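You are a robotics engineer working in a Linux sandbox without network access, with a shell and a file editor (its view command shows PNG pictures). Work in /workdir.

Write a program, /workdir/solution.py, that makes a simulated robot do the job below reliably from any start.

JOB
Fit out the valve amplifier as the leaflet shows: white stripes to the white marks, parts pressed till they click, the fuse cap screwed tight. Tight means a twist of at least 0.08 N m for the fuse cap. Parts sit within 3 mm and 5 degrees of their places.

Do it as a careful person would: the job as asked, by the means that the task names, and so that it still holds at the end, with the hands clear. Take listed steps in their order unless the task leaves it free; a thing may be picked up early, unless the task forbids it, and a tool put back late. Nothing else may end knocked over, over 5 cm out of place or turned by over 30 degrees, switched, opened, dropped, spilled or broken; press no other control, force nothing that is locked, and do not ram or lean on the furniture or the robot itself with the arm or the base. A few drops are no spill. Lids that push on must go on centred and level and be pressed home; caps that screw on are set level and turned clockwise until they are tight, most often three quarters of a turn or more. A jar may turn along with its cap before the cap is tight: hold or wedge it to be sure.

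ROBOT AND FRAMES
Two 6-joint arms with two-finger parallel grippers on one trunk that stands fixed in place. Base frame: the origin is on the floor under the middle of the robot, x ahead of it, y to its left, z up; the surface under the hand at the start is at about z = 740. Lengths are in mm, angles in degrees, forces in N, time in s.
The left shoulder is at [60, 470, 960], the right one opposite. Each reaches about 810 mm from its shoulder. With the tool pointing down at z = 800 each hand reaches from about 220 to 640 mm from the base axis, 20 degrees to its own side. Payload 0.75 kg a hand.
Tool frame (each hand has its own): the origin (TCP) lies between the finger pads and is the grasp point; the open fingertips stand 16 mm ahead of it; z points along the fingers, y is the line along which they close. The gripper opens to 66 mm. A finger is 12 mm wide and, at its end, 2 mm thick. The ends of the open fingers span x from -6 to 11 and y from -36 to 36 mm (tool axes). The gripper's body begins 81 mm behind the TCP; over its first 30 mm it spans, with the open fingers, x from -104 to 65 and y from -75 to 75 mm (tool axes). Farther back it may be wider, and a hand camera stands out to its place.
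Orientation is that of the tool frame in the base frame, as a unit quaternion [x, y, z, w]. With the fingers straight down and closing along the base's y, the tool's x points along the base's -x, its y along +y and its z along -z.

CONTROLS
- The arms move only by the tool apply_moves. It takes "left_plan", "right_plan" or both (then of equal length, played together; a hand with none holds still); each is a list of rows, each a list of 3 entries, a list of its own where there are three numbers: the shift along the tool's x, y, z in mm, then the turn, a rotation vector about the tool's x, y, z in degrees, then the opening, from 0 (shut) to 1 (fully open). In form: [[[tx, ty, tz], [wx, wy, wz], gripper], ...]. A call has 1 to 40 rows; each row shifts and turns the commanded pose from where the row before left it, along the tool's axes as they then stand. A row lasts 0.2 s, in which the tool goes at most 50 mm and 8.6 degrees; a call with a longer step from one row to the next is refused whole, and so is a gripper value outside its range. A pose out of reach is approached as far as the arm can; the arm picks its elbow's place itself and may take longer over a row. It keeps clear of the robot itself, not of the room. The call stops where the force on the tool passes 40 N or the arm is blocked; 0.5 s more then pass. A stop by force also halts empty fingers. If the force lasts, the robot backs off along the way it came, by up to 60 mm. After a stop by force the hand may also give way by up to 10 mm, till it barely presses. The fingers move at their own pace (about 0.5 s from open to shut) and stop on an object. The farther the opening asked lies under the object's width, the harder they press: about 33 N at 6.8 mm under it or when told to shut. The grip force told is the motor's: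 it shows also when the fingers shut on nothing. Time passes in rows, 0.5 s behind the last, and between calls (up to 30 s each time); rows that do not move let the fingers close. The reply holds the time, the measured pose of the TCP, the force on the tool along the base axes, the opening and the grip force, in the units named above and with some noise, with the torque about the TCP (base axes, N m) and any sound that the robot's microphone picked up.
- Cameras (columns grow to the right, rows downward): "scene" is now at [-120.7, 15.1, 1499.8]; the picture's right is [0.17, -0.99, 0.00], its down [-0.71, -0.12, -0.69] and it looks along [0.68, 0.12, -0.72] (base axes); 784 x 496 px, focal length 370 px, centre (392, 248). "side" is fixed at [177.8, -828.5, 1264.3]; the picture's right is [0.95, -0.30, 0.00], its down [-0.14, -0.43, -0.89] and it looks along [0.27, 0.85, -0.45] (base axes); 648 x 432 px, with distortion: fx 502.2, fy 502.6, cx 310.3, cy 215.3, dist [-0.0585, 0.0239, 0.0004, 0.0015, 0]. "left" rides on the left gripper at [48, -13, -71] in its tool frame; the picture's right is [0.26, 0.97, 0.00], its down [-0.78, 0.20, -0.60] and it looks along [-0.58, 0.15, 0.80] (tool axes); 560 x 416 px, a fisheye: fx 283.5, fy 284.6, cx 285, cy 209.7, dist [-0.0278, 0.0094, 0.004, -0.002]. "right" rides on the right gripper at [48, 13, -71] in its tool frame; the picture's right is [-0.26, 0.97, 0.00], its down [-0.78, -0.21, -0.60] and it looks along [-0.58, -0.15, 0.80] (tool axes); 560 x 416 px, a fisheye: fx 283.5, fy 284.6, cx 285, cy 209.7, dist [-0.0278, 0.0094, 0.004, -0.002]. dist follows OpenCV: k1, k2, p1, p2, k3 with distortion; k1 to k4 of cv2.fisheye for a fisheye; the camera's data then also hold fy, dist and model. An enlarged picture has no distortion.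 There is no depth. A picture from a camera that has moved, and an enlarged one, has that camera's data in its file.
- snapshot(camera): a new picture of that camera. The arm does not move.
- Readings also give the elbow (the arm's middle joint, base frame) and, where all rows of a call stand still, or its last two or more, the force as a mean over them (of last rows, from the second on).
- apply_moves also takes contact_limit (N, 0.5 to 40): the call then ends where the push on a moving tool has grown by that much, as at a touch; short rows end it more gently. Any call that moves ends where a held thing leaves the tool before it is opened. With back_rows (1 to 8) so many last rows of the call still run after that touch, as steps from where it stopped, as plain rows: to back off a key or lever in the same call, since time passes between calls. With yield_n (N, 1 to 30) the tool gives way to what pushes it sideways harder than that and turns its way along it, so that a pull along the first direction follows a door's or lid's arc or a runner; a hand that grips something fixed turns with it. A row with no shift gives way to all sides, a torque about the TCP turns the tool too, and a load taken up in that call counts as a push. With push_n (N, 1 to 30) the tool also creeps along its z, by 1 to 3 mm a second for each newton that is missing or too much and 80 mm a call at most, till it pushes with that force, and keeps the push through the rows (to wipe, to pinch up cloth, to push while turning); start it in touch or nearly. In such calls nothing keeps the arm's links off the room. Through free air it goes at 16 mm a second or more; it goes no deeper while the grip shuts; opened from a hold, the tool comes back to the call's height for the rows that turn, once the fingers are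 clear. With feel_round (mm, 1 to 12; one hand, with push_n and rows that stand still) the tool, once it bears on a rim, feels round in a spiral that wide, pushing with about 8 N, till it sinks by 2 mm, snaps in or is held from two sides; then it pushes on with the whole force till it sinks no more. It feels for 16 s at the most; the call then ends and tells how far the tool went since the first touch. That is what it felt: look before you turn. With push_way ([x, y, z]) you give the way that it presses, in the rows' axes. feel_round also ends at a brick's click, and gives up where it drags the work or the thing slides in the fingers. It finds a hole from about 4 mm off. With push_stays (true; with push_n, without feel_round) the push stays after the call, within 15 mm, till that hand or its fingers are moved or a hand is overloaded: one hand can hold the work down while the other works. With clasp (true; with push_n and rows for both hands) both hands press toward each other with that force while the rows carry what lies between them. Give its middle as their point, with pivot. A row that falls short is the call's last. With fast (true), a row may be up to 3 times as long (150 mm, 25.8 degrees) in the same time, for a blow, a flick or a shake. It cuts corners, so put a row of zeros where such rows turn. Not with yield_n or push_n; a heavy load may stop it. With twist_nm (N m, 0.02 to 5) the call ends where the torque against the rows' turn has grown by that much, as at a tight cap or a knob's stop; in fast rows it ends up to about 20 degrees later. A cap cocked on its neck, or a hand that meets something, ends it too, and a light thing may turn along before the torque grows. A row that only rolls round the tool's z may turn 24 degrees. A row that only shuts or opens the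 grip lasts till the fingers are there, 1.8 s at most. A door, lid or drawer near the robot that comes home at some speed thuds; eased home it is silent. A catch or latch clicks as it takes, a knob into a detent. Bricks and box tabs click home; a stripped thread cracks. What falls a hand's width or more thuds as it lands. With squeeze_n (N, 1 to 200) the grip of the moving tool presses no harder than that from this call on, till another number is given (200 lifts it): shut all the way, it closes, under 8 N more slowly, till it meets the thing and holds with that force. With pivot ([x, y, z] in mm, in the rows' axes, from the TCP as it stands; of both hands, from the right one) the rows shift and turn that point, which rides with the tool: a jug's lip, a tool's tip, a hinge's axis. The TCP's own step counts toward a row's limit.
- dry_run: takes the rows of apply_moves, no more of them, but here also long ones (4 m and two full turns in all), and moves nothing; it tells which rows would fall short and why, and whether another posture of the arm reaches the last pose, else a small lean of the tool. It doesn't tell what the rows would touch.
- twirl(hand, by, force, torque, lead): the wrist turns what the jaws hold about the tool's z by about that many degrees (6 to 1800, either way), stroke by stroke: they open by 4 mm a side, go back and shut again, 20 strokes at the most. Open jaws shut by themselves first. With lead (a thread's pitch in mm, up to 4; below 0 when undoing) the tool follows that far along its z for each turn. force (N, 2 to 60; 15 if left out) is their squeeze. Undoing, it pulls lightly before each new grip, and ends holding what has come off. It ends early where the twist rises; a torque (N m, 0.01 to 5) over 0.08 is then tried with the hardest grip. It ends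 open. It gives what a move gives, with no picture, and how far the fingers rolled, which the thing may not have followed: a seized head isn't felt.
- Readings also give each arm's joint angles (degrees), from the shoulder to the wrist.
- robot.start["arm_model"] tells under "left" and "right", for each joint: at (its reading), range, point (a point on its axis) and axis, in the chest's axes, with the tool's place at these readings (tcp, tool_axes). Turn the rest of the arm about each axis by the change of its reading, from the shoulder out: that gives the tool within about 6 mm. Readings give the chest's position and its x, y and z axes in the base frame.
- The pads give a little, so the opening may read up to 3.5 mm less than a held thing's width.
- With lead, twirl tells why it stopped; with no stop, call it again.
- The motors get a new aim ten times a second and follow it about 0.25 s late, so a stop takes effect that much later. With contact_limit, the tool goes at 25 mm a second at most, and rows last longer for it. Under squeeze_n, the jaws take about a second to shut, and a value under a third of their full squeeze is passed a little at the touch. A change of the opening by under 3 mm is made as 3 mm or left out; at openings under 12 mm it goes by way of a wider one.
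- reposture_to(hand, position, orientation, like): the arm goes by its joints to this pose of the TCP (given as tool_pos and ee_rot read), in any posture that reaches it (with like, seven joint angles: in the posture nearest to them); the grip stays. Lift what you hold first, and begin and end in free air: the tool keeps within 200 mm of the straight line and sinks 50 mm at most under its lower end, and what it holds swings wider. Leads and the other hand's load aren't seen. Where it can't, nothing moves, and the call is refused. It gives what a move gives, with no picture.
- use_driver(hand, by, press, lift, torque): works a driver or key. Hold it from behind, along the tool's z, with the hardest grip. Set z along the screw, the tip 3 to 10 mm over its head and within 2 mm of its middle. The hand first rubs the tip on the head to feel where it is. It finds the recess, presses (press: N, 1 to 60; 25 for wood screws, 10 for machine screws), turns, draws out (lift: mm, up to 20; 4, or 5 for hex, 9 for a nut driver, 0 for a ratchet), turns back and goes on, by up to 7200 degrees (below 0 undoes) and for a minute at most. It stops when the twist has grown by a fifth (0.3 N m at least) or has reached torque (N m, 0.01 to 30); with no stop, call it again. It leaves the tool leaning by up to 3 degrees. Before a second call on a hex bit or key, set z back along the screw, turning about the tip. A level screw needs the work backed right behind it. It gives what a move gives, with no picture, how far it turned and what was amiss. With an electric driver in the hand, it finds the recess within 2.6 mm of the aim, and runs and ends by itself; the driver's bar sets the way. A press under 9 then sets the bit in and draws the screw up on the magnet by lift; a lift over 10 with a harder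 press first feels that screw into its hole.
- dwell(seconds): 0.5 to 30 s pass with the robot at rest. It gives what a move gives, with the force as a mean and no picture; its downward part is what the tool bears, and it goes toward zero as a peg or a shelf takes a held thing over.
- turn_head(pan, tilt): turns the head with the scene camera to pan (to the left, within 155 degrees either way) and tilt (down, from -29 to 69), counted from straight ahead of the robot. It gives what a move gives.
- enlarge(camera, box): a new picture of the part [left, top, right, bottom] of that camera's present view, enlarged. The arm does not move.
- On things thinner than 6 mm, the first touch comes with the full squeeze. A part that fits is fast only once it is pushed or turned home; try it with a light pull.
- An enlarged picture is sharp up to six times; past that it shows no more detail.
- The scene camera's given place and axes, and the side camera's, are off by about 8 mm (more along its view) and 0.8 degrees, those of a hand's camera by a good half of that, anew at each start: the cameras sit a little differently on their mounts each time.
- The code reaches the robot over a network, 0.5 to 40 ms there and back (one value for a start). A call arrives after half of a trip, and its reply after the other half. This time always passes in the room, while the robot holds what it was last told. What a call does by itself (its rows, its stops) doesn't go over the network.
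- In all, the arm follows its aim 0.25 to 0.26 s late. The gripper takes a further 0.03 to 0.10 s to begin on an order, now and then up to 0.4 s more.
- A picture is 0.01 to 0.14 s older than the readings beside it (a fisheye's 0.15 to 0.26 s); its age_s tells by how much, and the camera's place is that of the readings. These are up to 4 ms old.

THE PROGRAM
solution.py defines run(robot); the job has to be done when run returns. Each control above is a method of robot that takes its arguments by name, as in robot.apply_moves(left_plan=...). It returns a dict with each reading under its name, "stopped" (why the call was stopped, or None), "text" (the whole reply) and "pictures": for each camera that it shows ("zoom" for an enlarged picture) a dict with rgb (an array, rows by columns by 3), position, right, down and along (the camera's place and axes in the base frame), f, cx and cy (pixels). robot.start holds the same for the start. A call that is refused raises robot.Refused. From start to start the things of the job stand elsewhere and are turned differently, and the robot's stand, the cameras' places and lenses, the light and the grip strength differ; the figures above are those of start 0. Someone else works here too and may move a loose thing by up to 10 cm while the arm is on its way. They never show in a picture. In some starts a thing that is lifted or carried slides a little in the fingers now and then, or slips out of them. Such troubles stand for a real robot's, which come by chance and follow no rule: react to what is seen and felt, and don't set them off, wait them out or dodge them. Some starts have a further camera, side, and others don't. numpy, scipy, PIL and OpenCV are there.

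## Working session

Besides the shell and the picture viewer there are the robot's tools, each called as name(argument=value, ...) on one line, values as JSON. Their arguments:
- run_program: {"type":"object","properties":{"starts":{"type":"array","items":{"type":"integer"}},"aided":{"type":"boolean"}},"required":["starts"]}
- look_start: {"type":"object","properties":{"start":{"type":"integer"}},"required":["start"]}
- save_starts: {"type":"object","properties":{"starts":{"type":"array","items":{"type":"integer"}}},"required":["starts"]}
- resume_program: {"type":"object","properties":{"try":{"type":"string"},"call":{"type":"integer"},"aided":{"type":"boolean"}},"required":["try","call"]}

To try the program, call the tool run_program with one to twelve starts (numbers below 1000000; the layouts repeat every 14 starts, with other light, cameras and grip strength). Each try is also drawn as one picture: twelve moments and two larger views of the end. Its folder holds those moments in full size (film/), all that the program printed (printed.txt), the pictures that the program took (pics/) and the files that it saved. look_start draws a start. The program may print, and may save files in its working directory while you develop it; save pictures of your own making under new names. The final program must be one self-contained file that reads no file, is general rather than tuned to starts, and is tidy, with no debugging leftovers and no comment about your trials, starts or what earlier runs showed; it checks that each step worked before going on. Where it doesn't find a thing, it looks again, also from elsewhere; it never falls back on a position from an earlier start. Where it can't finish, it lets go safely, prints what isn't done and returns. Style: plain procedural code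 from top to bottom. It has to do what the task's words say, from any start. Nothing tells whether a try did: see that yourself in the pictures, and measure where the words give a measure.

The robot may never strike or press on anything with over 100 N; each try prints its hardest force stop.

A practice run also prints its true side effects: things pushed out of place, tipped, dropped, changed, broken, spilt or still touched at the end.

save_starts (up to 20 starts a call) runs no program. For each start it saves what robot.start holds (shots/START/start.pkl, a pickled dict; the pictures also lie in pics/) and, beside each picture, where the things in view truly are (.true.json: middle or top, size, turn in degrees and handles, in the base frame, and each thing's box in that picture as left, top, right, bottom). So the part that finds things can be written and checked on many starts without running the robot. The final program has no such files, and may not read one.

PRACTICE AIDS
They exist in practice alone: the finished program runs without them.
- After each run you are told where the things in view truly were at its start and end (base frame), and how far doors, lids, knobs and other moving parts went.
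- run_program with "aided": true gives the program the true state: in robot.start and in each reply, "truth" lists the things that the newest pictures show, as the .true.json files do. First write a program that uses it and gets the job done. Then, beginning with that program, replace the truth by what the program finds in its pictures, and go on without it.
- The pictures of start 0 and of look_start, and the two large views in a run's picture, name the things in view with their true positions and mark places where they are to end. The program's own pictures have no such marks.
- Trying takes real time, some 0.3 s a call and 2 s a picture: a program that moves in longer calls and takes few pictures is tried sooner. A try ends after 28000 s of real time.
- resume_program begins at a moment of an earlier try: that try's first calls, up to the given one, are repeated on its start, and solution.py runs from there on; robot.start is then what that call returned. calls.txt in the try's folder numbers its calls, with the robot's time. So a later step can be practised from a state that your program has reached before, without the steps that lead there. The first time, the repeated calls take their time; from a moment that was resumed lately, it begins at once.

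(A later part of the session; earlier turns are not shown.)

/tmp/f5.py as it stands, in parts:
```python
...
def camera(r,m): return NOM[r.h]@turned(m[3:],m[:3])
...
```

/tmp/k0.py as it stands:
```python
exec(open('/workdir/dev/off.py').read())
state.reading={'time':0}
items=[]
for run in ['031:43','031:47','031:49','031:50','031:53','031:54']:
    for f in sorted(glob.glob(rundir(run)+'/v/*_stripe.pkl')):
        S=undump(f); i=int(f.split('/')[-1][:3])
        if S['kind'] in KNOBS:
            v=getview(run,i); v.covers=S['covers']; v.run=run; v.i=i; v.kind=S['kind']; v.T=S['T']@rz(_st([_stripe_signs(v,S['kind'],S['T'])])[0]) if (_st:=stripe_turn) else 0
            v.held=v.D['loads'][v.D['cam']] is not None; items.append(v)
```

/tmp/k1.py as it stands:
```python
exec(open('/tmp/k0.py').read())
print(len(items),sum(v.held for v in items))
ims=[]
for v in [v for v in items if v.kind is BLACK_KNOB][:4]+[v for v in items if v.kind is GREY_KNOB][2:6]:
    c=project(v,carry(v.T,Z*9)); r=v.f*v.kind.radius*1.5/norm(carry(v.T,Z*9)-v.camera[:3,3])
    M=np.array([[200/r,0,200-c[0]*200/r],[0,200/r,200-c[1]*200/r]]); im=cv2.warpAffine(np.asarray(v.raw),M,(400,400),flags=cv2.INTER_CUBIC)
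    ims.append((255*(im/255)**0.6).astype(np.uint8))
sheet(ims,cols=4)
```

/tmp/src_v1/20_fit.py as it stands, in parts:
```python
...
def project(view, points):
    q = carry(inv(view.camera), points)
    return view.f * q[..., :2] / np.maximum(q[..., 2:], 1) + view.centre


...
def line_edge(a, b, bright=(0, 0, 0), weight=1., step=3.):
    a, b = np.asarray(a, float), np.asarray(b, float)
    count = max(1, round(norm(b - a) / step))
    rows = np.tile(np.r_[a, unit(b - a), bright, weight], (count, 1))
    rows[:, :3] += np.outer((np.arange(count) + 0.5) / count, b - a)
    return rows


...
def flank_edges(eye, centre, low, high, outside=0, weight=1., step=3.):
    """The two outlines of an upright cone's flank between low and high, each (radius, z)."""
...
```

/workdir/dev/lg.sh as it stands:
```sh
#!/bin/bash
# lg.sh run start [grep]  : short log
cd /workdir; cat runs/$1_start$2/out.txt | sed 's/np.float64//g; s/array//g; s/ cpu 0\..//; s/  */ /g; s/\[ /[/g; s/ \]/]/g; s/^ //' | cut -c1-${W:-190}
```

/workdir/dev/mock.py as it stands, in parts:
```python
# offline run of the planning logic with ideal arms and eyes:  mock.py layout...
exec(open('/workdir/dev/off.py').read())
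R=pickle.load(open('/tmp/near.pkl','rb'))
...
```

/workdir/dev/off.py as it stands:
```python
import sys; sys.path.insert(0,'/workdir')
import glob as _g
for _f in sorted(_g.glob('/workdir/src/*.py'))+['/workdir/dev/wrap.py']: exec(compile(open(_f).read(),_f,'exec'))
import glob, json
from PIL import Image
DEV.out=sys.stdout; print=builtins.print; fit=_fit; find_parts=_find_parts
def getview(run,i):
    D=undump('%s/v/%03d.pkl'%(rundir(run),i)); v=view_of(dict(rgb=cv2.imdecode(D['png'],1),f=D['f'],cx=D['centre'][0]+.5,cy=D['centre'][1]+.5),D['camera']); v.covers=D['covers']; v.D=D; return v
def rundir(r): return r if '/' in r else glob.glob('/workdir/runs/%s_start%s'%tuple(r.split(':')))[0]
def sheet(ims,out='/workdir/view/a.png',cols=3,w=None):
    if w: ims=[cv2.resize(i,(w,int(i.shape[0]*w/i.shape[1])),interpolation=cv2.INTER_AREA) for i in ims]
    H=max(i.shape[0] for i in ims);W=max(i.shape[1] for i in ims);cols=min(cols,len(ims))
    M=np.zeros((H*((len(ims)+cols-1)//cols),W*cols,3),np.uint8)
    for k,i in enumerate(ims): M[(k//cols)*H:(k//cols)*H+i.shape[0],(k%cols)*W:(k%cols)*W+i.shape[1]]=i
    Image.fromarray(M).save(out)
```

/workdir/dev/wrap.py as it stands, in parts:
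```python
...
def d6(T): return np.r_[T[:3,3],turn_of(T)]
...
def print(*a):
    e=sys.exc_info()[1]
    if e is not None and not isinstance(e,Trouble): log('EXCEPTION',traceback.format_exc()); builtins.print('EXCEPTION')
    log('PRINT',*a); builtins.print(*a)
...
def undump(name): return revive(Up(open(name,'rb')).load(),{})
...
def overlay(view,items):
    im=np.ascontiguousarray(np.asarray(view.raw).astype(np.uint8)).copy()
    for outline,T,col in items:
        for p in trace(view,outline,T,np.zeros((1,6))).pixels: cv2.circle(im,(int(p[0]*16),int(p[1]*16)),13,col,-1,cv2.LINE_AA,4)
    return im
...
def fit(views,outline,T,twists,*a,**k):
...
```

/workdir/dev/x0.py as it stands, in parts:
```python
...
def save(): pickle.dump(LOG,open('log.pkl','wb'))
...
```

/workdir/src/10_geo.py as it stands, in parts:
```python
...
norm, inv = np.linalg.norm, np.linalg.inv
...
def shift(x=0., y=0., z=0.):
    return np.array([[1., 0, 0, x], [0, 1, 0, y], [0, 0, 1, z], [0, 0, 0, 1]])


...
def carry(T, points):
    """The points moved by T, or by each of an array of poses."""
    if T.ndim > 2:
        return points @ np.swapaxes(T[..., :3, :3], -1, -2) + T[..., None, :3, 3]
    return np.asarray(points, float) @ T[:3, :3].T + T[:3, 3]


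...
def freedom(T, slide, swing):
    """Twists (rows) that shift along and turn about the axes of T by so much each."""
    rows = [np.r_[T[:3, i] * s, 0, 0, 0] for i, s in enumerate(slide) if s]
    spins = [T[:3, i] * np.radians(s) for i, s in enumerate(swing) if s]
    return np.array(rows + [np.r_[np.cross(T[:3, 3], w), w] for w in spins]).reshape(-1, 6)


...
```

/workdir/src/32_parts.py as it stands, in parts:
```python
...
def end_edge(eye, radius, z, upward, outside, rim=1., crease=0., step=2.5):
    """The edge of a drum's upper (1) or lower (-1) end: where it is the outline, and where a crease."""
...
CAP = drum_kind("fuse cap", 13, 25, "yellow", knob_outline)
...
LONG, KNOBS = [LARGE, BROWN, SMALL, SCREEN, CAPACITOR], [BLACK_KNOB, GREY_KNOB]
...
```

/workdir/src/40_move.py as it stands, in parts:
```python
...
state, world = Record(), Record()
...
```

View /workdir/view/a.png

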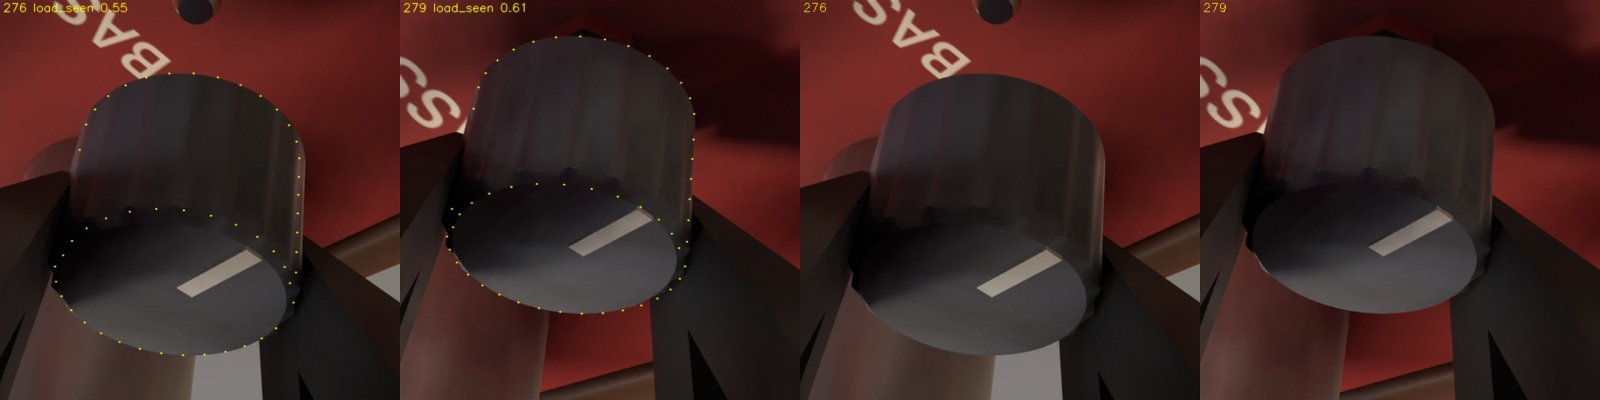

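```bash
cd /workdir; export OMP_NUM_THREADS=1 OPENBLAS_NUM_THREADS=1; sed -i 's/v.T=S.*$/v.T=S["T"]@rz(stripe_turn([stripe_signs(v,S["kind"],S["T"])])[0])/' /tmp/k0.py; python /tmp/k1.py
```

```text
63 18
```

View /workdir/view/a.png

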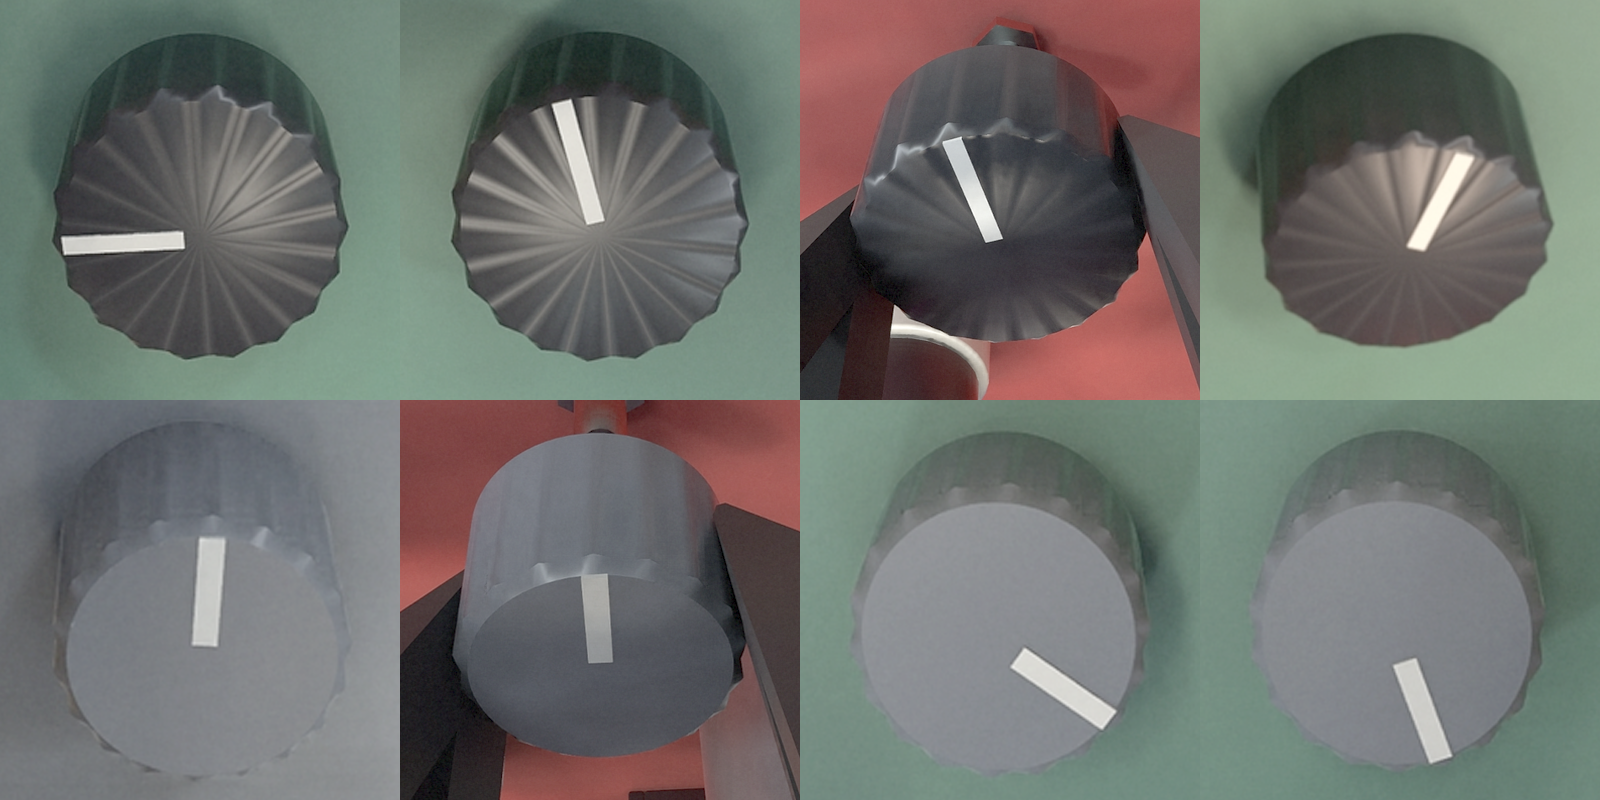

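```bash
cd /workdir; export OMP_NUM_THREADS=1 OPENBLAS_NUM_THREADS=1; cat > /tmp/k2.py <<'E'
exec(open('/tmp/k0.py').read())
np.set_printoptions(precision=2)
def model(kind,p):
    rb,rs,zs,rt,r0,r1,hw,zb=p; dark=int(kind.colour=='dark')
    bar=np.vstack([line_edge((s*hw,-r0,zb),(s*hw,-r1,zb),-s*X,1.5,1) for s in (-1,1)]+[line_edge((-.7,y,zb),(.7,y,zb),s*Y,1.5,.5) for y,s in ((-r0,-1),(-r1,1))])
    def f(eye): return np.vstack([flank_edges(eye,(0,0),(rb,1),(rs,zs),dark,1,2.5),end_edge(eye,rb,0,-1,dark),end_edge(eye,rt,18,1,dark,1,.7),bar])
    return f
for kind in KNOBS:
    vs=[v for v in items if v.kind is kind and v.D['by']=='part_view'][:22]
    R=kind.radius; p=np.array([R-.4,R-.2,16.5,R-1,1.3,R-1,1.1,18.2])
    def tw(v,T): return freedom(T@shift(z=9),(2,2,3),(3,3,5) if v.held else (.3,.3,5))
    for v in vs: v.P=fit([v],model(kind,p),v.T,tw(v,v.T),3,2).pose
    def ev(p,keep=False):
        s=0
        for v in vs:
            r=fit([v],model(kind,p),v.P,tw(v,v.P),0,1.5); s+=r.score
            if keep: v.P=r.pose
        return s/len(vs)
    best=ev(p,True)
    for step in (.4,.25,.12):
        for i in (0,1,3,4,5,6,7):
            for s in (1,-1):
                while True:
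                    q=p.copy(); q[i]+=s*step*(.4 if i==6 else 1); e=ev(q)
                    if e>best+1e-4: p,best=q,e
                    else: break
        best=ev(p,True); print(kind.name,p,best)
    print(np.array([d6(inv(v.T)@v.P)[[2,5]] for v in vs if not v.held]).T)
E
time python /tmp/k2.py
```

```text
black knob [16.6 16.8 16.5 16.   1.7 16.   1.1 18.2] 0.8015285318552193
black knob [16.6  16.8  16.5  16.    1.7  16.    1.1  18.45] 0.8036244608649222
black knob [16.6  16.92 16.5  16.    1.82 16.12  1.1  18.45] 0.8054810345825841
[[ 2.38  2.51  1.75  2.23  1.73  1.85  2.72  2.57  2.62  2.6   2.56  2.42]
 [-2.96 -0.88  2.29 -2.48  4.33 -0.68  2.74 -0.6   2.77 -0.3   2.97 -0.72]]
grey knob [12.5 12.7 16.5 11.5  1.7 11.5  1.1 18.2] 0.8252767490452064
grey knob [12.5  12.7  16.5  11.5   1.7  11.5   1.1  18.45] 0.8275728120162043
grey knob [12.38 12.7  16.5  11.5   1.94 11.62  1.1  18.45] 0.8385266430167786
[[ 0.98  1.75  1.45  2.17 -0.15  1.68  1.01  0.25 -0.28  0.28  1.32  1.05  0.97  1.56  1.39  1.21]
 [ 4.17 -5.5   0.25  3.37  1.48  6.11  3.88 -3.62 -0.33 -3.71 -6.04  2.6   0.86 -0.2  -6.24 -2.14]]
real	0m31.646s
user	0m29.220s
sys	0m1.970s
```

```bash
cd /workdir; for p in 43:582 49:385 49:517 50:328; do s=${p%:*}; echo == $p; sh dev/lg.sh 031 $s | grep -B24 "#${p#*:} TROUBLE" | grep -E "pick_up|stripe_turn|find_stripe|plan_hand|show|hand_over|close_on" | sed -E 's/moved.*//; s/^[0-9.]+ //; s/, .q.*//' | cut -c1-130; done; for s in 43 47 49 50 53 54; do sh dev/lg.sh 031 $s | grep "show score" | awk '{printf "%s ",$8}'; echo; done;  for s in 43 47 49 50 53 54; do sh dev/lg.sh 031 $s | grep "hand_over score" | awk '{printf "%s ",$8}'; echo; done
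```

```text
== 43:582
#559 close_on ['left', (30.0)] (True, 28.6)
#560 pick_up [] ('large valve', 'left', 'z11 t90 turn-87', 'cost 1.1', False, ([550.9, 253.8, 760.4])
#561 stripe_turn [] (0.0, 0, [(0.0, 0), (0.0, 0)])
#563 fit v156 scene show score 0.70 sup 72 
#563 stripe_turn [] (0.0, 0, [(0.0, 0), (0.0, 0), (0.0, 0)])
#565 fit v157 scene show score 0.63 sup 69 
#565 stripe_turn [] (0.0, 0, [(0.0, 0), (0.0, 0), (0.0, 0), (0.0, 0)])
#565 find_stripe ['left', 1] False
#565 plan_handover ['left'] ('z62 t-12 turn-105', 'cost 1.1', ([314.8, 63.8, 975.6]))
#568 fit v158 right hand_over score 0.51 sup 48 
#571 close_on ['right', (42.0)] (True, 40.3)
#574 stripe_turn [] (0.0, 0, [(0.0, 0)])
#576 fit v159 scene show score 0.73 sup 81 
#576 stripe_turn [] (76.5, 0, [(0.0, 0), (0.0, 0)])
#578 fit v160 scene show score 0.67 sup 78 
#578 stripe_turn [] (165.5, 0, [(0.0, 0), (0.0, 0), (0.0, 0)])
#580 fit v161 scene show score 0.75 sup 82 
#580 stripe_turn [] (-173.9, 1, [(0.0, 0), (0.0, 0), (0.0, 0), (1.13, -174)])
#582 fit v162 scene show score 0.73 sup 82 
#582 stripe_turn [] (-174.0, 2, [(0.0, 0), (0.0, 0), (0.0, 0), (1.13, -174), (1.22, -174)])
#582 find_stripe ['right', 2] True cpu 1.0
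== 49:385
#361 close_on ['left', (20.8)] (True, 19.6)
#362 pick_up [] ('small valve', 'left', 'z8 t100 turn-90', 'cost 1.4', False, ([590.5, 337.1, 759.])
#363 stripe_turn [] (0.0, 0, [(0.0, 0), (0.0, 0)])
#365 fit v110 scene show score 0.76 sup 43 
#365 stripe_turn [] (0.0, 0, [(0.0, 0), (0.0, 0), (0.0, 0)])
#367 fit v111 scene show score 0.70 sup 45 
#367 stripe_turn [] (0.0, 0, [(0.0, 0), (0.0, 0), (0.0, 0), (0.0, 0)])
#367 find_stripe ['left', 1] False
#367 plan_handover ['left'] ('z45 t-30 turn-45', 'cost 3.9', ([332.6, 57.5, 1069.2]))
#370 fit v112 right hand_over score 0.49 sup 35 
#374 close_on ['right', (20.4)] (True, 19.2)
#377 stripe_turn [] (0.0, 0, [(0.0, 0)])
#379 fit v113 scene show score 0.74 sup 51 
#379 stripe_turn [] (76.5, 0, [(0.0, 0), (0.01, -3)])
#381 fit v114 scene show score 0.74 sup 50 
#381 stripe_turn [] (166.0, 0, [(0.0, 0), (0.01, -3), (0.0, 0)])
#383 fit v115 scene show score 0.82 sup 58 
#383 stripe_turn [] (-167.1, 1, [(0.0, 0), (0.01, -3), (0.0, 0), (0.78, -167)])
#385 fit v116 scene show score 0.77 sup 52 
#385 stripe_turn [] (-166.4, 2, [(0.0, 0), (0.01, -3), (0.0, 0), (0.78, -167), (1.05, -166)])
#385 find_stripe ['right', 2] True cpu 1.0
== 49:517
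#495 close_on ['left', (20.8)] (True, 19.2)
#496 pick_up [] ('small valve', 'left', 'z7 t100 turn-90', 'cost 4.5', False, ([655.9, 347.5, 753.])
#497 stripe_turn [] (0.0, 0, [(0.0, 0), (0.0, 0)])
#499 fit v153 scene show score 0.76 sup 43 
#499 stripe_turn [] (0.0, 0, [(0.0, 0), (0.0, 0), (0.0, 0)])
#501 fit v154 scene show score 0.64 sup 41 
#501 stripe_turn [] (0.0, 0, [(0.0, 0), (0.0, 0), (0.0, 0), (0.0, 0)])
#501 find_stripe ['left', 1] False
#501 plan_handover ['left'] ('z45 t-0 turn-15', 'cost 0.8', ([323.8, 63.6, 1078.1]))
#504 fit v155 right hand_over score 0.36 sup 22 
#506 close_on ['right', (20.4)] (True, 19.2)
#509 stripe_turn [] (0.0, 0, [(0.0, 0)])
#511 fit v156 scene show score 0.75 sup 54 
#511 stripe_turn [] (77.0, 0, [(0.0, 0), (0.0, 0)])
#513 fit v157 scene show score 0.77 sup 52 
#513 stripe_turn [] (166.0, 0, [(0.0, 0), (0.0, 0), (0.0, 0)])
#515 fit v158 scene show score 0.75 sup 55 
#515 stripe_turn [] (-167.1, 1, [(0.0, 0), (0.0, 0), (0.0, 0), (1.06, -167)])
#517 fit v159 scene show score 0.76 sup 53 
#517 stripe_turn [] (-167.2, 2, [(0.0, 0), (0.0, 0), (0.0, 0), (1.06, -167), (0.6, -167)])
#517 find_stripe ['right', 2] True
== 50:328
#302 stripe_turn [] (0.0, 0, [(0.0, 0), (0.02, -78)])
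#305 fit v85 scene show score 0.70 sup 39 
#305 stripe_turn [] (99.0, 0, [(0.0, 0), (0.02, -78), (0.0, 0)])
#305 stripe_turn [] (99.0, 0, [(0.0, 0), (0.02, -78), (0.0, 0)])
#307 fit v86 scene show score 0.62 sup 39 
#307 stripe_turn [] (-3.5, 0, [(0.0, 0), (0.02, -78), (0.0, 0), (0.0, 0)])
#309 fit v87 scene show score 0.60 sup 38 
#309 stripe_turn [] (-4.0, 0, [(0.0, 0), (0.02, -78), (0.0, 0), (0.0, 0), (0.0, 0)])
#309 find_stripe ['left', 1] False
#309 plan_handover ['left'] ('z45 t-24 turn-120', 'cost 2.6', ([328.8, 158. , 997.5]))
#312 fit v88 right hand_over score 0.54 sup 33 
#317 close_on ['right', (20.4)] (True, 18.9)
#320 stripe_turn [] (0.0, 0, [(0.0, 0)])
#322 fit v89 scene show score 0.81 sup 54 
#322 stripe_turn [] (76.5, 0, [(0.0, 0), (0.0, 0)])
#324 fit v90 scene show score 0.73 sup 49 
#324 stripe_turn [] (167.0, 0, [(0.0, 0), (0.0, 0), (0.0, 0)])
#326 fit v91 scene show score 0.82 sup 55 
#326 stripe_turn [] (172.2, 1, [(0.0, 0), (0.0, 0), (0.0, 0), (1.47, 172)])
#328 fit v92 scene show score 0.79 sup 54 
#328 stripe_turn [] (171.7, 2, [(0.0, 0), (0.0, 0), (0.0, 0), (1.47, 172), (1.19, 171)])
#328 find_stripe ['right', 2] True
0.65 0.64 0.77 0.72 0.82 0.79 0.78 0.68 0.72 0.65 0.82 0.86 0.70 0.63 0.73 0.67 0.75 0.73 0.68 0.67 0.66 0.69 0.63 0.71 0.70 0.70 0.67 
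0.67 0.60 0.68 0.69 0.73 0.69 0.67 0.65 0.60 0.68 0.63 0.66 0.79 0.87 0.68 0.55 0.68 0.65 0.67 0.64 0.70 0.66 0.65 
0.76 0.70 0.74 0.74 0.82 0.77 0.75 0.69 0.72 0.76 0.64 0.75 0.77 0.75 0.76 0.75 0.64 0.74 0.75 0.71 0.67 0.71 0.72 0.88 0.93 0.72 0.66 0.71 0.70 0.67 0.64 0.71 0.77 0.69 
0.70 0.62 0.60 0.81 0.73 0.82 0.79 0.76 0.73 0.80 0.76 0.60 0.76 0.74 0.68 0.65 0.68 0.74 0.66 0.84 0.76 0.72 0.58 0.68 0.72 0.77 0.55 0.77 0.65 0.67 
0.39 0.32 0.26 0.81 0.59 0.75 0.80 0.77 0.75 0.74 0.75 0.76 0.69 0.66 0.68 0.77 0.69 0.76 0.81 0.18 0.15 0.68 0.62 0.74 0.73 0.69 0.76 0.75 0.71 0.75 
0.75 0.68 0.72 0.68 0.69 0.76 0.77 0.77 0.70 0.69 0.59 0.69 0.68 0.79 0.82 0.69 0.56 0.73 0.68 0.69 0.71 0.70 0.60 0.65 0.65 
0.76 0.69 0.41 0.45 0.46 0.84 0.69 0.51 0.51 0.37 
0.72 0.77 0.47 0.46 0.44 0.80 0.82 0.56 0.46 
0.70 0.76 0.49 0.40 0.36 0.42 0.45 0.87 0.84 0.50 0.51 
0.85 0.88 0.54 0.55 0.49 0.43 0.83 0.80 0.64 0.35 
0.78 0.65 0.29 0.55 0.31 0.32 0.73 0.85 0.29 0.40 0.60 
0.88 0.87 0.49 0.39 0.46 0.63 0.83 0.32 0.68 
```

```bash
cd /workdir; python dev/sv.py raw 031:43:156,157 031:49:110,111,153,154 raw 031:53:86 raw 031:53:86 c=4 w=420;  sh dev/lg.sh 031 53 | grep -E "look_closely v8[3-6]|survey" | head -5 | cut -c1-100; W=700 sh dev/lg.sh 031 53 | grep -E "survey" | head -2 | tail -1
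```

```text
72.9 #44 survey 10s 15 of 15 transfo/s85(549,-354) capacit/l87(676,-386) capacit/l64(693,-252) fuse 
169.2 #102 survey 11s 15 of 15 transfo/s85(549,-354) capacit/l86(676,-385) capacit/l68(697,-253) fus
566.0 #322 look_closely v86 small valve lying 63/46 55/21 66/47 66/47 moved [39. -0. -2.] 178
622.5 #358 survey 9s 10 of 10 black k/s74(470,-260) brown-b/l53(625,356) large v/l53(747,291) large 
1126.3 #643 survey 3s 5 of 5 black k/s75(470,-260) large v/l54(752,293) large v/l47(467,298) grey kn
169.2 #102 survey 11s 15 of 15 transfo/s85(549,-354) capacit/l86(676,-385) capacit/l68(697,-253) fuse ca/s85(589,-153) black k/s74(470,-261) brown-b/l53(624,357) large v/l59(748,295) large v/l51(597,499) screen/l74(464,293) screen/l74(372,296) small v/l61(741,393) small v/l55(580,342) grey kn/s76(331,-264) grey kn/s75(289,-145) fuse/s45(576,-187)
```

View /workdir/view/a.png

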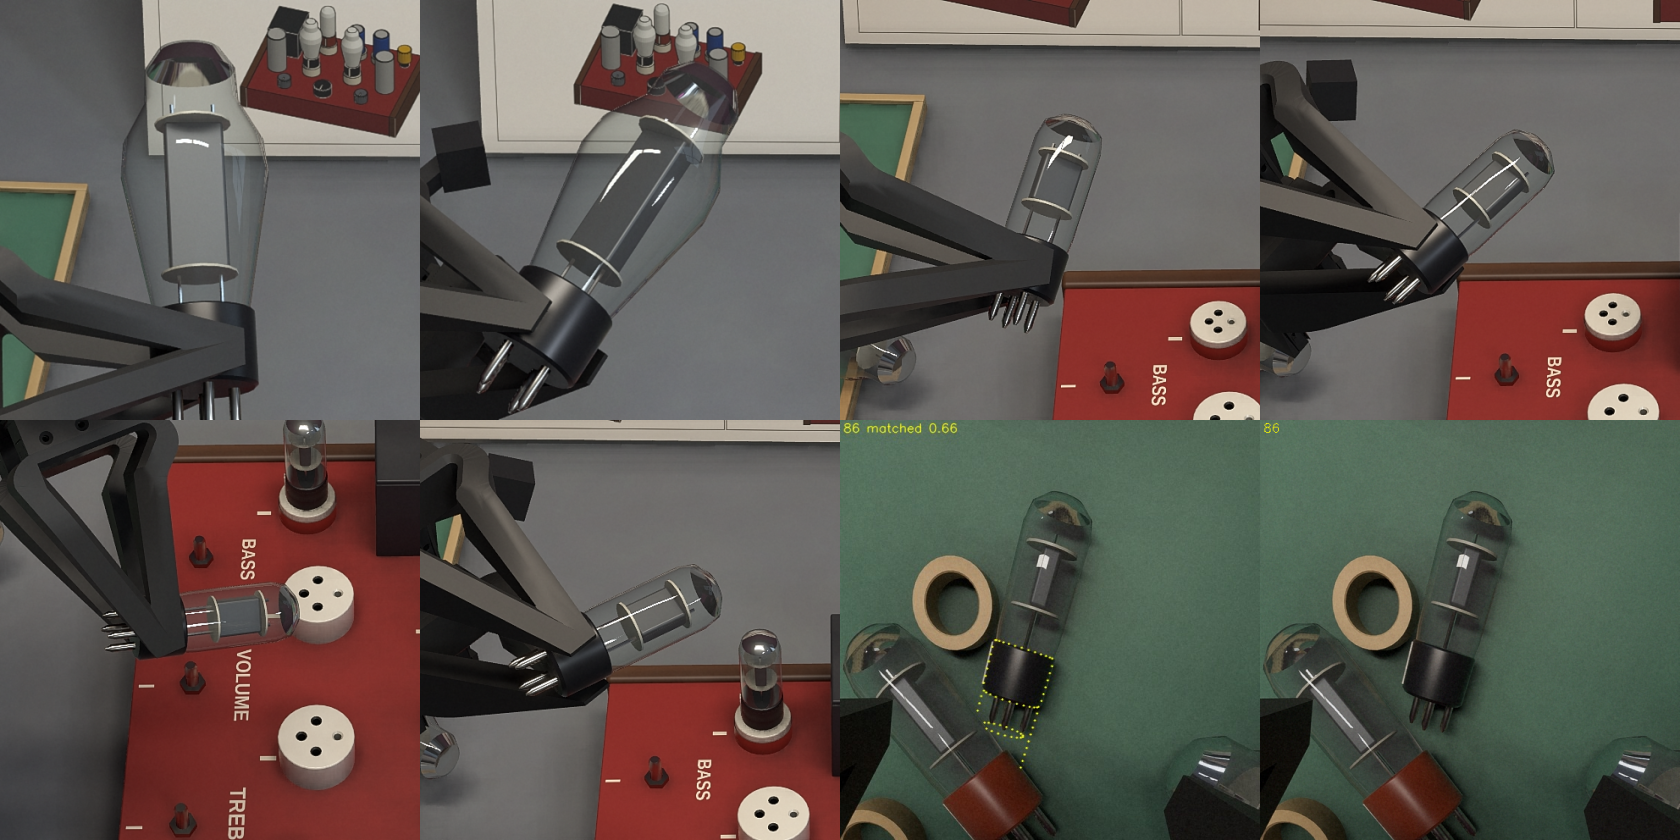

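```bash
cd /workdir; sh dev/lg.sh 031 46 | sed -n '/#44 survey/,/#114/p' | grep -v "PRINT\|survey" | cut -c1-170; cat runs/031_start*/out.txt | grep "look_closely v" | sed -E 's/.*look_closely v[0-9]+ //' | python -c "
import sys,re,collections
D=collections.defaultdict(list)
for l in sys.stdin:
    m=re.match(r'([a-z -]+) (lying|standing) (.*) moved \[(.*)\] (\d+)',l)
    mv=max(abs(float(x)) for x in m[4].split())
    s=m[3].split(); D[m[1]+' '+m[2][0]].append(s[0]+('' if mv<8 and int(m[5])<20 else '('+' '.join(s[1:])+' mv%d a%s)'%(mv,m[5])))
for k,v in D.items(): print(k,' '.join(v))
"
```

```text
89.7 #46 choose_handles [] [('left', ([105., -18., 12.]), 7, 0.6), ('right', ([-30., 60., 12.]), 40, 1.6)]
113.1 #61 TEXT apply_moves stopped in row 3 (left hand): the arm was blocked; the commanded pose is now the measured one stopped in row 3 (left hand): the arm was blocked
116.0 #63 TROUBLE a move was stopped (stopped in row 3 (left hand): the arm was blocked; the commanded pose is now the measured one) in ['draw_up', 'slide_chassis', 'drag
126.8 #69 fit v24 scene check_chassis score 0.85 sup 543 moved [12. 1.4 0. 0. 0. -0.5]
126.8 #69 check_chassis [] ((13.2), ([438. , 20.5, 788. , 0. , 0. , 170.5]))
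141.7 #77 choose_handles [] [('left', ([105., -18., 12.]), 0, 0.3), ('right', ([-105., 52., 26.]), 24, 0.6)]
160.0 #88 TEXT apply_moves stopped in row 2 (left hand): the arm was blocked; the commanded pose is now the measured one stopped in row 2 (left hand): the arm was blocked
162.7 #90 TROUBLE a move was stopped (stopped in row 2 (left hand): the arm was blocked; the commanded pose is now the measured one) in ['draw_up', 'slide_chassis', 'drag
176.3 #98 fit v31 scene check_chassis score 0.86 sup 551 moved [7.6 -0.8 0. 0. 0. 0.6]
176.3 #98 check_chassis [] ((9.1), ([407.7, 22.6, 788. , 0. , 0. , 174.9]))
176.3 #104 ======== JOB 0 transformer cover
176.3 #104 CHECKPOINT job 0
176.3 #104 make_room [] 
196.0 #106 look_closely v38 transformer cover standing 14/4 47/41 47/41 moved [31. 44. 1.] 0
206.9 #112 close_on ['right', (58.0)] (False, 0.0)
209.2 #114 TROUBLE the grasp on the transformer cover missed in ['persist', 'fit_part', 'fit_part', 'take_short', 'pick_up']
grey knob s 52/16 48/21 42/36 49/15 46/14 46/15 54/18 44/11 43/13 47/28 45/26 57/20 47/37 53/23 55/29 47/14 47/23 52/32 47/15 49/17 44/17 58/18 27/8 20/6 25/8 20/6 20/6 21/6 54/24 57/31 50/27 51/23 52/24
transformer cover s 98/98 76/33 14/4(47/41 47/41 mv44 a0) 97/82 92/77 93/93 93/68 47/27 85/48 83/18 85/24 85/27 96/92 93/34
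fuse s 36/18 33/26 33/24 54/31 31/18 35/22
fuse cap s 56/56 49/49 62/62 60/60 49/49 51/51
capacitor l 87/86 81/66 83/66 77/67 86/86 93/88 88/74 87/87 87/87 70/61 10/1(8/0 68/58 68/58 mv75 a27) 74/54 13/3(5/0 46/46 47/47 mv60 a159) 57/55(86/82 85/82 85/82 mv1 a177) 85/56
small valve l 63/47 75/67 65/52 63/58 61/57 68/49 62/56 72/71 60/49 61/55 51/31 69/65 68/49 70/58 64/57 63/46(55/21 66/47 66/47 mv39 a178) 47/33 58/58 57/46 64/64 76/63 63/44
brown-based valve l 64/52 70/58 69/62(37/6 74/66 74/66 mv15 a3) 77/64 73/63 68/44 68/56
screen l 74/69 84/74 6/1 86/75 78/65 58/55 31/13(31/12 86/82 86/82 mv27 a7) 51/48(52/49 51/48 51/48 mv2 a178) 60/52(60/52 60/52 60/52 mv2 a179) 64/56 55/52(55/52 54/51 54/51 mv1 a177) 52/50(53/51 42/35 42/35 mv1 a179) 86/82(86/82 86/82 86/82 mv1 a176) 83/73(82/72 83/73 83/73 mv1 a179)
large valve l 45/37 59/57 61/33 58/40 27/19(24/6 67/51 68/50 mv55 a84) 72/57 6/1(10/3 61/59 61/59 mv66 a39) 55/52 60/41 64/57 62/60 68/41 49/40 58/57 63/58 57/40 62/54 71/40
black knob s 69/27 62/19 68/52 65/63 60/37 65/63 67/30 72/65 63/18 53/28 68/26 60/49
```

```bash
cd /workdir; grep -n "" runs/031_start46/calls.txt | sed -n '58,64p;85,90p' | cut -c1-200; ls runs/031_start46/film
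```

```text
58:58 110.8 s apply_moves
59:59 112.0 s apply_moves
60:60 113.1 s apply_moves
61:61 114.5 s apply_moves
62:62 115.2 s reposture_to
63:63 116.0 s reposture_to
64:64 116.7 s apply_moves
85:85 157.9 s apply_moves
86:86 159.1 s apply_moves
87:87 160.0 s apply_moves
88:88 161.2 s apply_moves
89:89 161.9 s reposture_to
90:90 162.7 s reposture_to
00_0s.png
01_19s.png
02_39s.png
03_62s.png
04_96s.png
05_113s.png
06_160s.png
07_207s.png
08_278s.png
09_356s.png
10_422s.png
11_535s.png
```

```bash
cd /workdir; python - <<'E'
from PIL import Image
import numpy as np
ims=[np.array(Image.open(f'/workdir/runs/031_start46/film/{n}.png').convert('RGB')) for n in ('04_96s','05_113s','06_160s')]
Image.fromarray(np.hstack(ims)).save('view/a.png')
E
grep -E "#(61|88) +TEXT" runs/031_start46/out.txt | cut -c1-520
```

```text
 113.1 #61   TEXT apply_moves stopped in row 3 (left hand): the arm was blocked; the commanded pose is now the measured one stopped in row 3 (left hand): the arm was blocked; the commanded pose is now the measured one
 160.0 #88   TEXT apply_moves stopped in row 2 (left hand): the arm was blocked; the commanded pose is now the measured one stopped in row 2 (left hand): the arm was blocked; the commanded pose is now the measured one
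```

View /workdir/view/a.png

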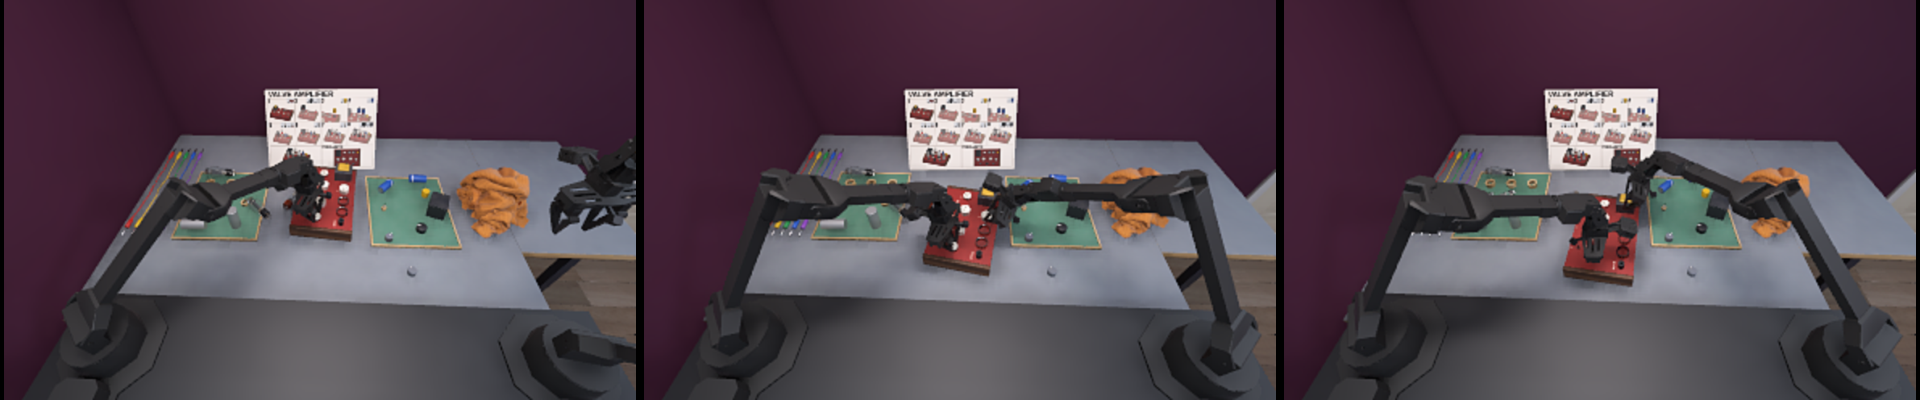

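```bash
cd /workdir; grep -l "left the tool\|slipped out" runs/*/out.txt; for f in $(grep -l "left the tool\|slipped out" runs/0[23]*/out.txt); do echo == $f; grep -B3 -E "TEXT.*left the tool|TROUBLE.*slipped out" $f | sed 's/np.float64//g; s/array//g; s/  */ /g' | cut -c1-150; grep -E "TROUBLE.*left the tool" $f | sed 's/.* in \[/[/'; done 2>/dev/null | head -70
```

```text
runs/020_start13/out.txt
runs/020_start2/out.txt
runs/020_start8/out.txt
runs/020_start9/out.txt
runs/022_start13/out.txt
runs/024_start28/out.txt
runs/031_start49/out.txt
== runs/020_start13/out.txt
 286.5 #176 seat_error ['right'] 8.24 cpu 0.1
 286.5 #177 TRUE END fuse cap foot [ 0.2 -0.1 5.5] yaw 134.00 tilt 0
 298.1 #180 fit v40 left chassis_seen score 0.80 sup 154 moved [-0.6 -0.3 -0.5 -0.3 0.3 0. ]
 387.4 #213 TEXT apply_moves stopped in row 11 (left hand): the held thing left the tool; the commanded pose is now the measured one stopped in row 11
--
 400.8 #219 check_chassis [] ((11.2), ([390. , 32.6, 788. , 0. , 0. , 179.8])) cpu 0.4
 400.8 #225 survey 11s 12 of 12 capacit/l85(610,-222) capacit/l79(583,-184) black k/s77(457,-328) brown-b/l41(583,402) large v/l63(537,529) large v/l5
 419.6 #227 fit v48 left chassis_seen score 0.81 sup 156 moved [-0.4 -0.5 -0.4 -0.3 0.3 -0. ]
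 435.2 #233 TEXT apply_moves stopped in row 9 (left hand): the held thing left the tool; the commanded pose is now the measured one stopped in row 9 (
--
 446.6 #239 check_chassis [] ((19.8), ([385.2, 39.8, 788. , 0. , 0. , 176.3])) cpu 0.3
 446.6 #245 survey 10s 12 of 12 capacit/l85(610,-222) capacit/l79(583,-184) black k/s77(457,-328) brown-b/l41(583,402) large v/l63(537,529) large v/l5
 464.9 #247 fit v56 left chassis_seen score 0.79 sup 149 moved [-0.4 -0.9 -0.2 -0.3 0.3 0. ]
 487.4 #256 TEXT apply_moves stopped in row 3 (left hand): the held thing left the tool; the commanded pose is now the measured one stopped in row 3 (
--
 497.5 #262 check_chassis [] ((0.3), ([385.1, 39.8, 788. , 0. , 0. , 176.4])) cpu 0.4
 497.5 #268 survey 11s 12 of 12 capacit/l85(610,-222) capacit/l79(583,-184) black k/s77(457,-328) brown-b/l41(583,402) large v/l65(537,529) large v/l5
 516.6 #270 fit v64 left chassis_seen score 0.80 sup 148 moved [-0.5 -0.6 -0. -0.3 0.4 -0. ]
 532.6 #276 TEXT apply_moves stopped in row 1 (left hand): the held thing left the tool; the commanded pose is now the measured one stopped in row 1 (
--
 542.0 #282 check_chassis [] ((0.9), ([384.9, 40.1, 788. , 0. , 0. , 176.2])) cpu 0.4
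 542.0 #288 survey 11s 12 of 12 capacit/l85(610,-222) capacit/l79(583,-184) black k/s77(457,-328) brown-b/l41(583,402) large v/l63(537,529) large v/l5
 561.1 #290 fit v72 left chassis_seen score 0.80 sup 154 moved [-0.5 -0.6 -0.3 -0.3 0.3 0. ]
 578.6 #298 TEXT apply_moves stopped in row 9 (left hand): the held thing left the tool; the commanded pose is now the measured one stopped in row 9 (
--
 589.1 #304 check_chassis [] ((12.8), ([385.4, 34.8, 788. , 0. , 0. , 178.6])) cpu 0.4
 589.1 #310 survey 11s 12 of 12 capacit/l85(610,-222) capacit/l79(583,-184) black k/s77(457,-328) brown-b/l41(583,402) large v/l64(538,530) large v/l5
 607.7 #312 fit v80 left chassis_seen score 0.80 sup 154 moved [-0.7 -0.5 -0.5 -0.3 0.3 -0. ]
 623.4 #318 TEXT apply_moves stopped in row 2 (left hand): the held thing left the tool; the commanded pose is now the measured one stopped in row 2 (
['run', 'run', 'persist', 'tighten', 'play']
['run', 'run', 'persist', 'tighten', 'play']
['run', 'run', 'persist', 'tighten', 'play']
['run', 'run', 'persist', 'tighten', 'play']
['run', 'run', 'persist', 'tighten', 'play']
['run', 'run', 'persist', 'tighten', 'play']
== runs/020_start2/out.txt
 241.0 #140 seat_error ['right'] 5.67 cpu 0.1
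 241.0 #141 TRUE END fuse cap foot [-0. -0.9 6.5] yaw 9.00 tilt 0
 251.0 #144 fit v40 left chassis_seen score 0.81 sup 153 moved [ 0.2 -0.9 0.1 -0.1 0.5 0. ]
 343.9 #181 TEXT apply_moves stopped in row 11 (left hand): the held thing left the tool; the commanded pose is now the measured one stopped in row 11
--
 356.9 #187 check_chassis [] ((10.4), ([389.1, 32.2, 788. , 0. , 0. , 177.3])) cpu 0.4
 356.9 #193 survey 10s 12 of 12 capacit/l69(676,-178) capacit/l69(608,-257) black k/s78(494,-253) brown-b/l49(762,422) large v/l64(603,408) large v/l5
 374.8 #195 fit v48 left chassis_seen score 0.81 sup 146 moved [ 0. -1.2 0.2 -0.2 0.5 0.1]
 391.3 #202 TEXT apply_moves stopped in row 2 (left hand): the held thing left the tool; the commanded pose is now the measured one stopped in row 2 (
--
 401.0 #208 check_chassis [] ((0.4), ([389. , 32.4, 788. , 0. , 0. , 177.3])) cpu 0.4
 401.0 #214 survey 10s 12 of 12 capacit/l69(608,-257) capacit/l69(676,-178) black k/s78(494,-253) brown-b/l49(765,424) large v/l62(603,408) large v/l5
 418.8 #216 fit v56 left chassis_seen score 0.81 sup 151 moved [ 0.2 -1. 0. -0.1 0.4 0.1]
 435.8 #223 TEXT apply_moves stopped in row 10 (left hand): the held thing left the tool; the commanded pose is now the measured one stopped in row 10
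--
 446.7 #229 check_chassis [] ((12.3), ([389.8, 27.3, 788. , 0. , 0. , 179.6])) cpu 0.4
 446.7 #235 survey 11s 12 of 12 capacit/l69(608,-257) capacit/l69(676,-178) black k/s78(494,-253) brown-b/l48(761,422) large v/l63(603,408) large v/l5
 465.5 #237 fit v64 left chassis_seen score 0.81 sup 148 moved [ 0. -0.7 0. -0.1 0.5 0.1]
 478.4 #242 TEXT apply_moves stopped in row 10 (left hand): the held thing left the tool; the commanded pose is now the measured one stopped in row 10
--
 489.1 #248 check_chassis [] ((0.1), ([389.8, 27.3, 788. , 0. , 0. , 179.6])) cpu 0.4
 489.1 #254 survey 11s 12 of 12 capacit/l69(608,-257) capacit/l69(676,-178) black k/s78(494,-253) brown-b/l48(762,422) large v/l63(602,408) large v/l5
 508.4 #256 fit v72 left chassis_seen score 0.81 sup 146 moved [-0.1 -0.7 -0.2 -0.1 0.5 -0.1]
 524.5 #262 TEXT apply_moves stopped in row 8 (left hand): the held thing left the tool; the commanded pose is now the measured one stopped in row 8 (
--
 535.3 #268 check_chassis [] ((11.9), ([ 390.4, 22.2, 788. , -0. , -0. , -178.1])) cpu 0.4
 535.3 #274 survey 11s 12 of 12 capacit/l70(608,-257) capacit/l69(676,-178) black k/s78(494,-253) brown-b/l50(765,424) large v/l64(602,408) large v/l5
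 554.1 #276 fit v80 left chassis_seen score 0.81 sup 148 moved [-0.1 -0.9 0.3 -0.1 0.5 0. ]
 570.7 #283 TEXT apply_moves stopped in row 1 (left hand): the held thing left the tool; the commanded pose is now the measured one stopped in row 1 (
['run', 'run', 'persist', 'tighten', 'play']
['run', 'run', 'persist', 'tighten', 'play']
['run', 'run', 'persist', 'tighten', 'play']
['run', 'run', 'persist', 'tighten', 'play']
```

```bash
cd /workdir; for f in runs/022_start13 runs/024_start28 runs/031_start49; do echo == $f; grep -B2 -E "TEXT.*left the tool|TROUBLE.*slipped out" $f/out.txt | sed 's/np.float64//g; s/array//g; s/  */ /g; s/; the commanded pose is now the measured one//g' | cut -c1-170 | head -12; grep -E "TROUBLE.*left the tool" $f/out.txt | sed 's/.* in \[/[/'; done; sh dev/lg.sh 031 49 | sed -n '/JOB 0/,/#121 TROUBLE/p' | head -14 | cut -c1-150
```

```text
== runs/022_start13
 406.7 #218 fit v42 right measure_load score 0.66 sup 57 moved [ 1.5 0.6 -1.2 0.1 0.2 0.1]
 406.7 #218 plan_handover ['right'] ('z47 t-6 turn-75', 'cost 1.3', ([ 424.9, -75.5, 1085.3])) cpu 6.2
 406.7 #219 TEXT apply_moves stopped in row 5 (right hand): the held thing left the tool stopped in row 5 (right hand): the held thing left the tool
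['take_long', 'hand_over', 'travel', 'follow', 'play', 'play']
== runs/024_start28
 161.9 #84 fit v31 right <genexpr> score 0.75 sup 70 moved [ 0.1 0.3 -0.9 -0. -0. 0.3]
 175.3 #90 close_on ['right', (58.0)] (True, 56.2) cpu 0.0
 176.7 #91 TROUBLE the transformer cover slipped out of the hand in ['fit_part', 'fit_part', 'take_short', 'pick_up', 'check_hold']
== runs/031_start49
 211.3 #113 look_closely v40 transformer cover standing 93/68 93/68 93/68 moved [-1. 0. -3.] 0
 220.2 #119 close_on ['right', (58.0)] (True, 58.4) cpu 0.0
 220.2 #120 TEXT apply_moves stopped in row 7 (right hand): the held thing left the tool stopped in row 7 (right hand): the held thing left the tool
--
 540.1 #305 fit v91 right load_seen score 0.86 sup 76 moved [ 1.6 -0.4 0.5 -0.6 -0.7 0. ]
 540.1 #305 plan_handover ['right'] ('z47 t-0 turn15', 'cost 0.8', ([ 421.6, -81.5, 1089. ])) cpu 0.2
 540.1 #306 TEXT apply_moves stopped in row 7 (right hand): the held thing left the tool stopped in row 7 (right hand): the held thing left the tool
['pick_up', 'straight', 'follow', 'play', 'play']
['take_long', 'hand_over', 'travel', 'follow', 'play', 'play']
148.2 #90 ======== JOB 0 transformer cover
148.2 #90 CHECKPOINT job 0
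148.2 #90 make_room [] 
167.9 #92 look_closely v32 transformer cover standing 93/93 93/93 93/93 moved [-2. -1. -2.] 0
181.7 #98 close_on ['right', (58.0)] (False, 19.2)
181.7 #99 TEXT apply_moves None right hand out of reach, approached as far as the arm can: row 1 (row 1: the arm is stretched; short by 0.0 mm and 5.0
186.3 #101 TROUBLE the grasp on the transformer cover missed in ['persist', 'fit_part', 'fit_part', 'take_short', 'pick_up']
186.3 #101 PRINT Trouble: the grasp on the transformer cover missed.
192.0 #105 fit v33 scene check_chassis score 0.90 sup 588 moved [-0. 0. -0. 0. -0. 0.]
192.0 #105 check_chassis [] ((0.0), ([394.5, 32.6, 788. , -0. , -0. , -177.9]))
192.0 #111 survey 12s 15 of 15 transfo/s80(658,-200) capacit/l90(625,-394) capacit/l69(682,-339) fuse ca/s86(548,-357) black k/s79(466,-306) brown-b/l
192.0 #111 ======== JOB 0 transformer cover
192.0 #111 CHECKPOINT job 0
192.0 #111 make_room [] 
```

```bash
cd /workdir; export OMP_NUM_THREADS=1 OPENBLAS_NUM_THREADS=1; cat > /tmp/k3.py <<'E'
exec(open('/workdir/dev/off.py').read())
import re
state.reading={'time':0}
np.set_printoptions(precision=2)
vs=[]
for run in ['031:43','031:47','031:49','031:50','031:53','031:54']:
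    L=open(rundir(run)+'/out.txt').read(); L=L[L.index('JOB 2 '):L.index('JOB 3 ')]
    for i,who in [(int(i),'matched') for i in re.findall(r'look_closely v(\d+) fuse cap',L)]+[(int(i),'load_seen') for i in re.findall(r'fit v(\d+) \w+ load_seen',L)[:1]]:
        v=getview(run,i); S=undump('%s/v/%03d_%s.pkl'%(rundir(run),i,who)); v.covers=S['covers']; v.T=S['pose']; v.held=who!='matched'; vs.append(v)
kind=CAP
def model(p):
    rb,rs,zs,rt,h=p
    return lambda eye: np.vstack([flank_edges(eye,(0,0),(rb,1),(rs,zs),0,1,2.5),end_edge(eye,rb,0,-1,0),end_edge(eye,rt,h,1,0,1,.7)])
p=np.array([12.7,13,23.5,12,25.])
def tw(v,T): return freedom(T@shift(z=9),(2,2,2),(3,3,0) if v.held else (.3,.3,0))
for v in vs: v.P=fit([v],model(p),v.T,tw(v,v.T),3,2).pose
def ev(p,keep=False):
    s=0
    for v in vs:
        r=fit([v],model(p),v.P,tw(v,v.P),0,1.5); s+=r.score
        if keep: v.P=r.pose
    return s/len(vs)
best=ev(p,True); print(best)
for step in (.4,.2):
    for i in (0,1,3,4):
        for s in (1,-1):
            while True:
                q=p.copy(); q[i]+=s*step; e=ev(q)
                if e>best+1e-4: p,best=q,e
                else: break
    best=ev(p,True); print(p,best)
print(np.array([v.P[2,3] for v in vs if not v.held]))
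ims=[]
for v in vs[:4]:
    c=project(v,carry(v.P,Z*12)); r=v.f*22/norm(carry(v.P,Z*12)-v.camera[:3,3])
    M=np.array([[200/r,0,200-c[0]*200/r],[0,200/r,200-c[1]*200/r]]); ims.append(cv2.warpAffine(overlay(v,[(model(p),v.P,(0,0,255))]),M,(400,400),flags=cv2.INTER_CUBIC))
sheet(ims,cols=4)
E
python /tmp/k3.py
```

```text
0.7641646428771511
[12.7 13.4 23.5 12.  25. ] 0.7697066767828948
[12.9 13.2 23.5 12.  24.8] 0.7978720147807429
[750.9  749.36 748.67 750.69 750.14 750.31]
```

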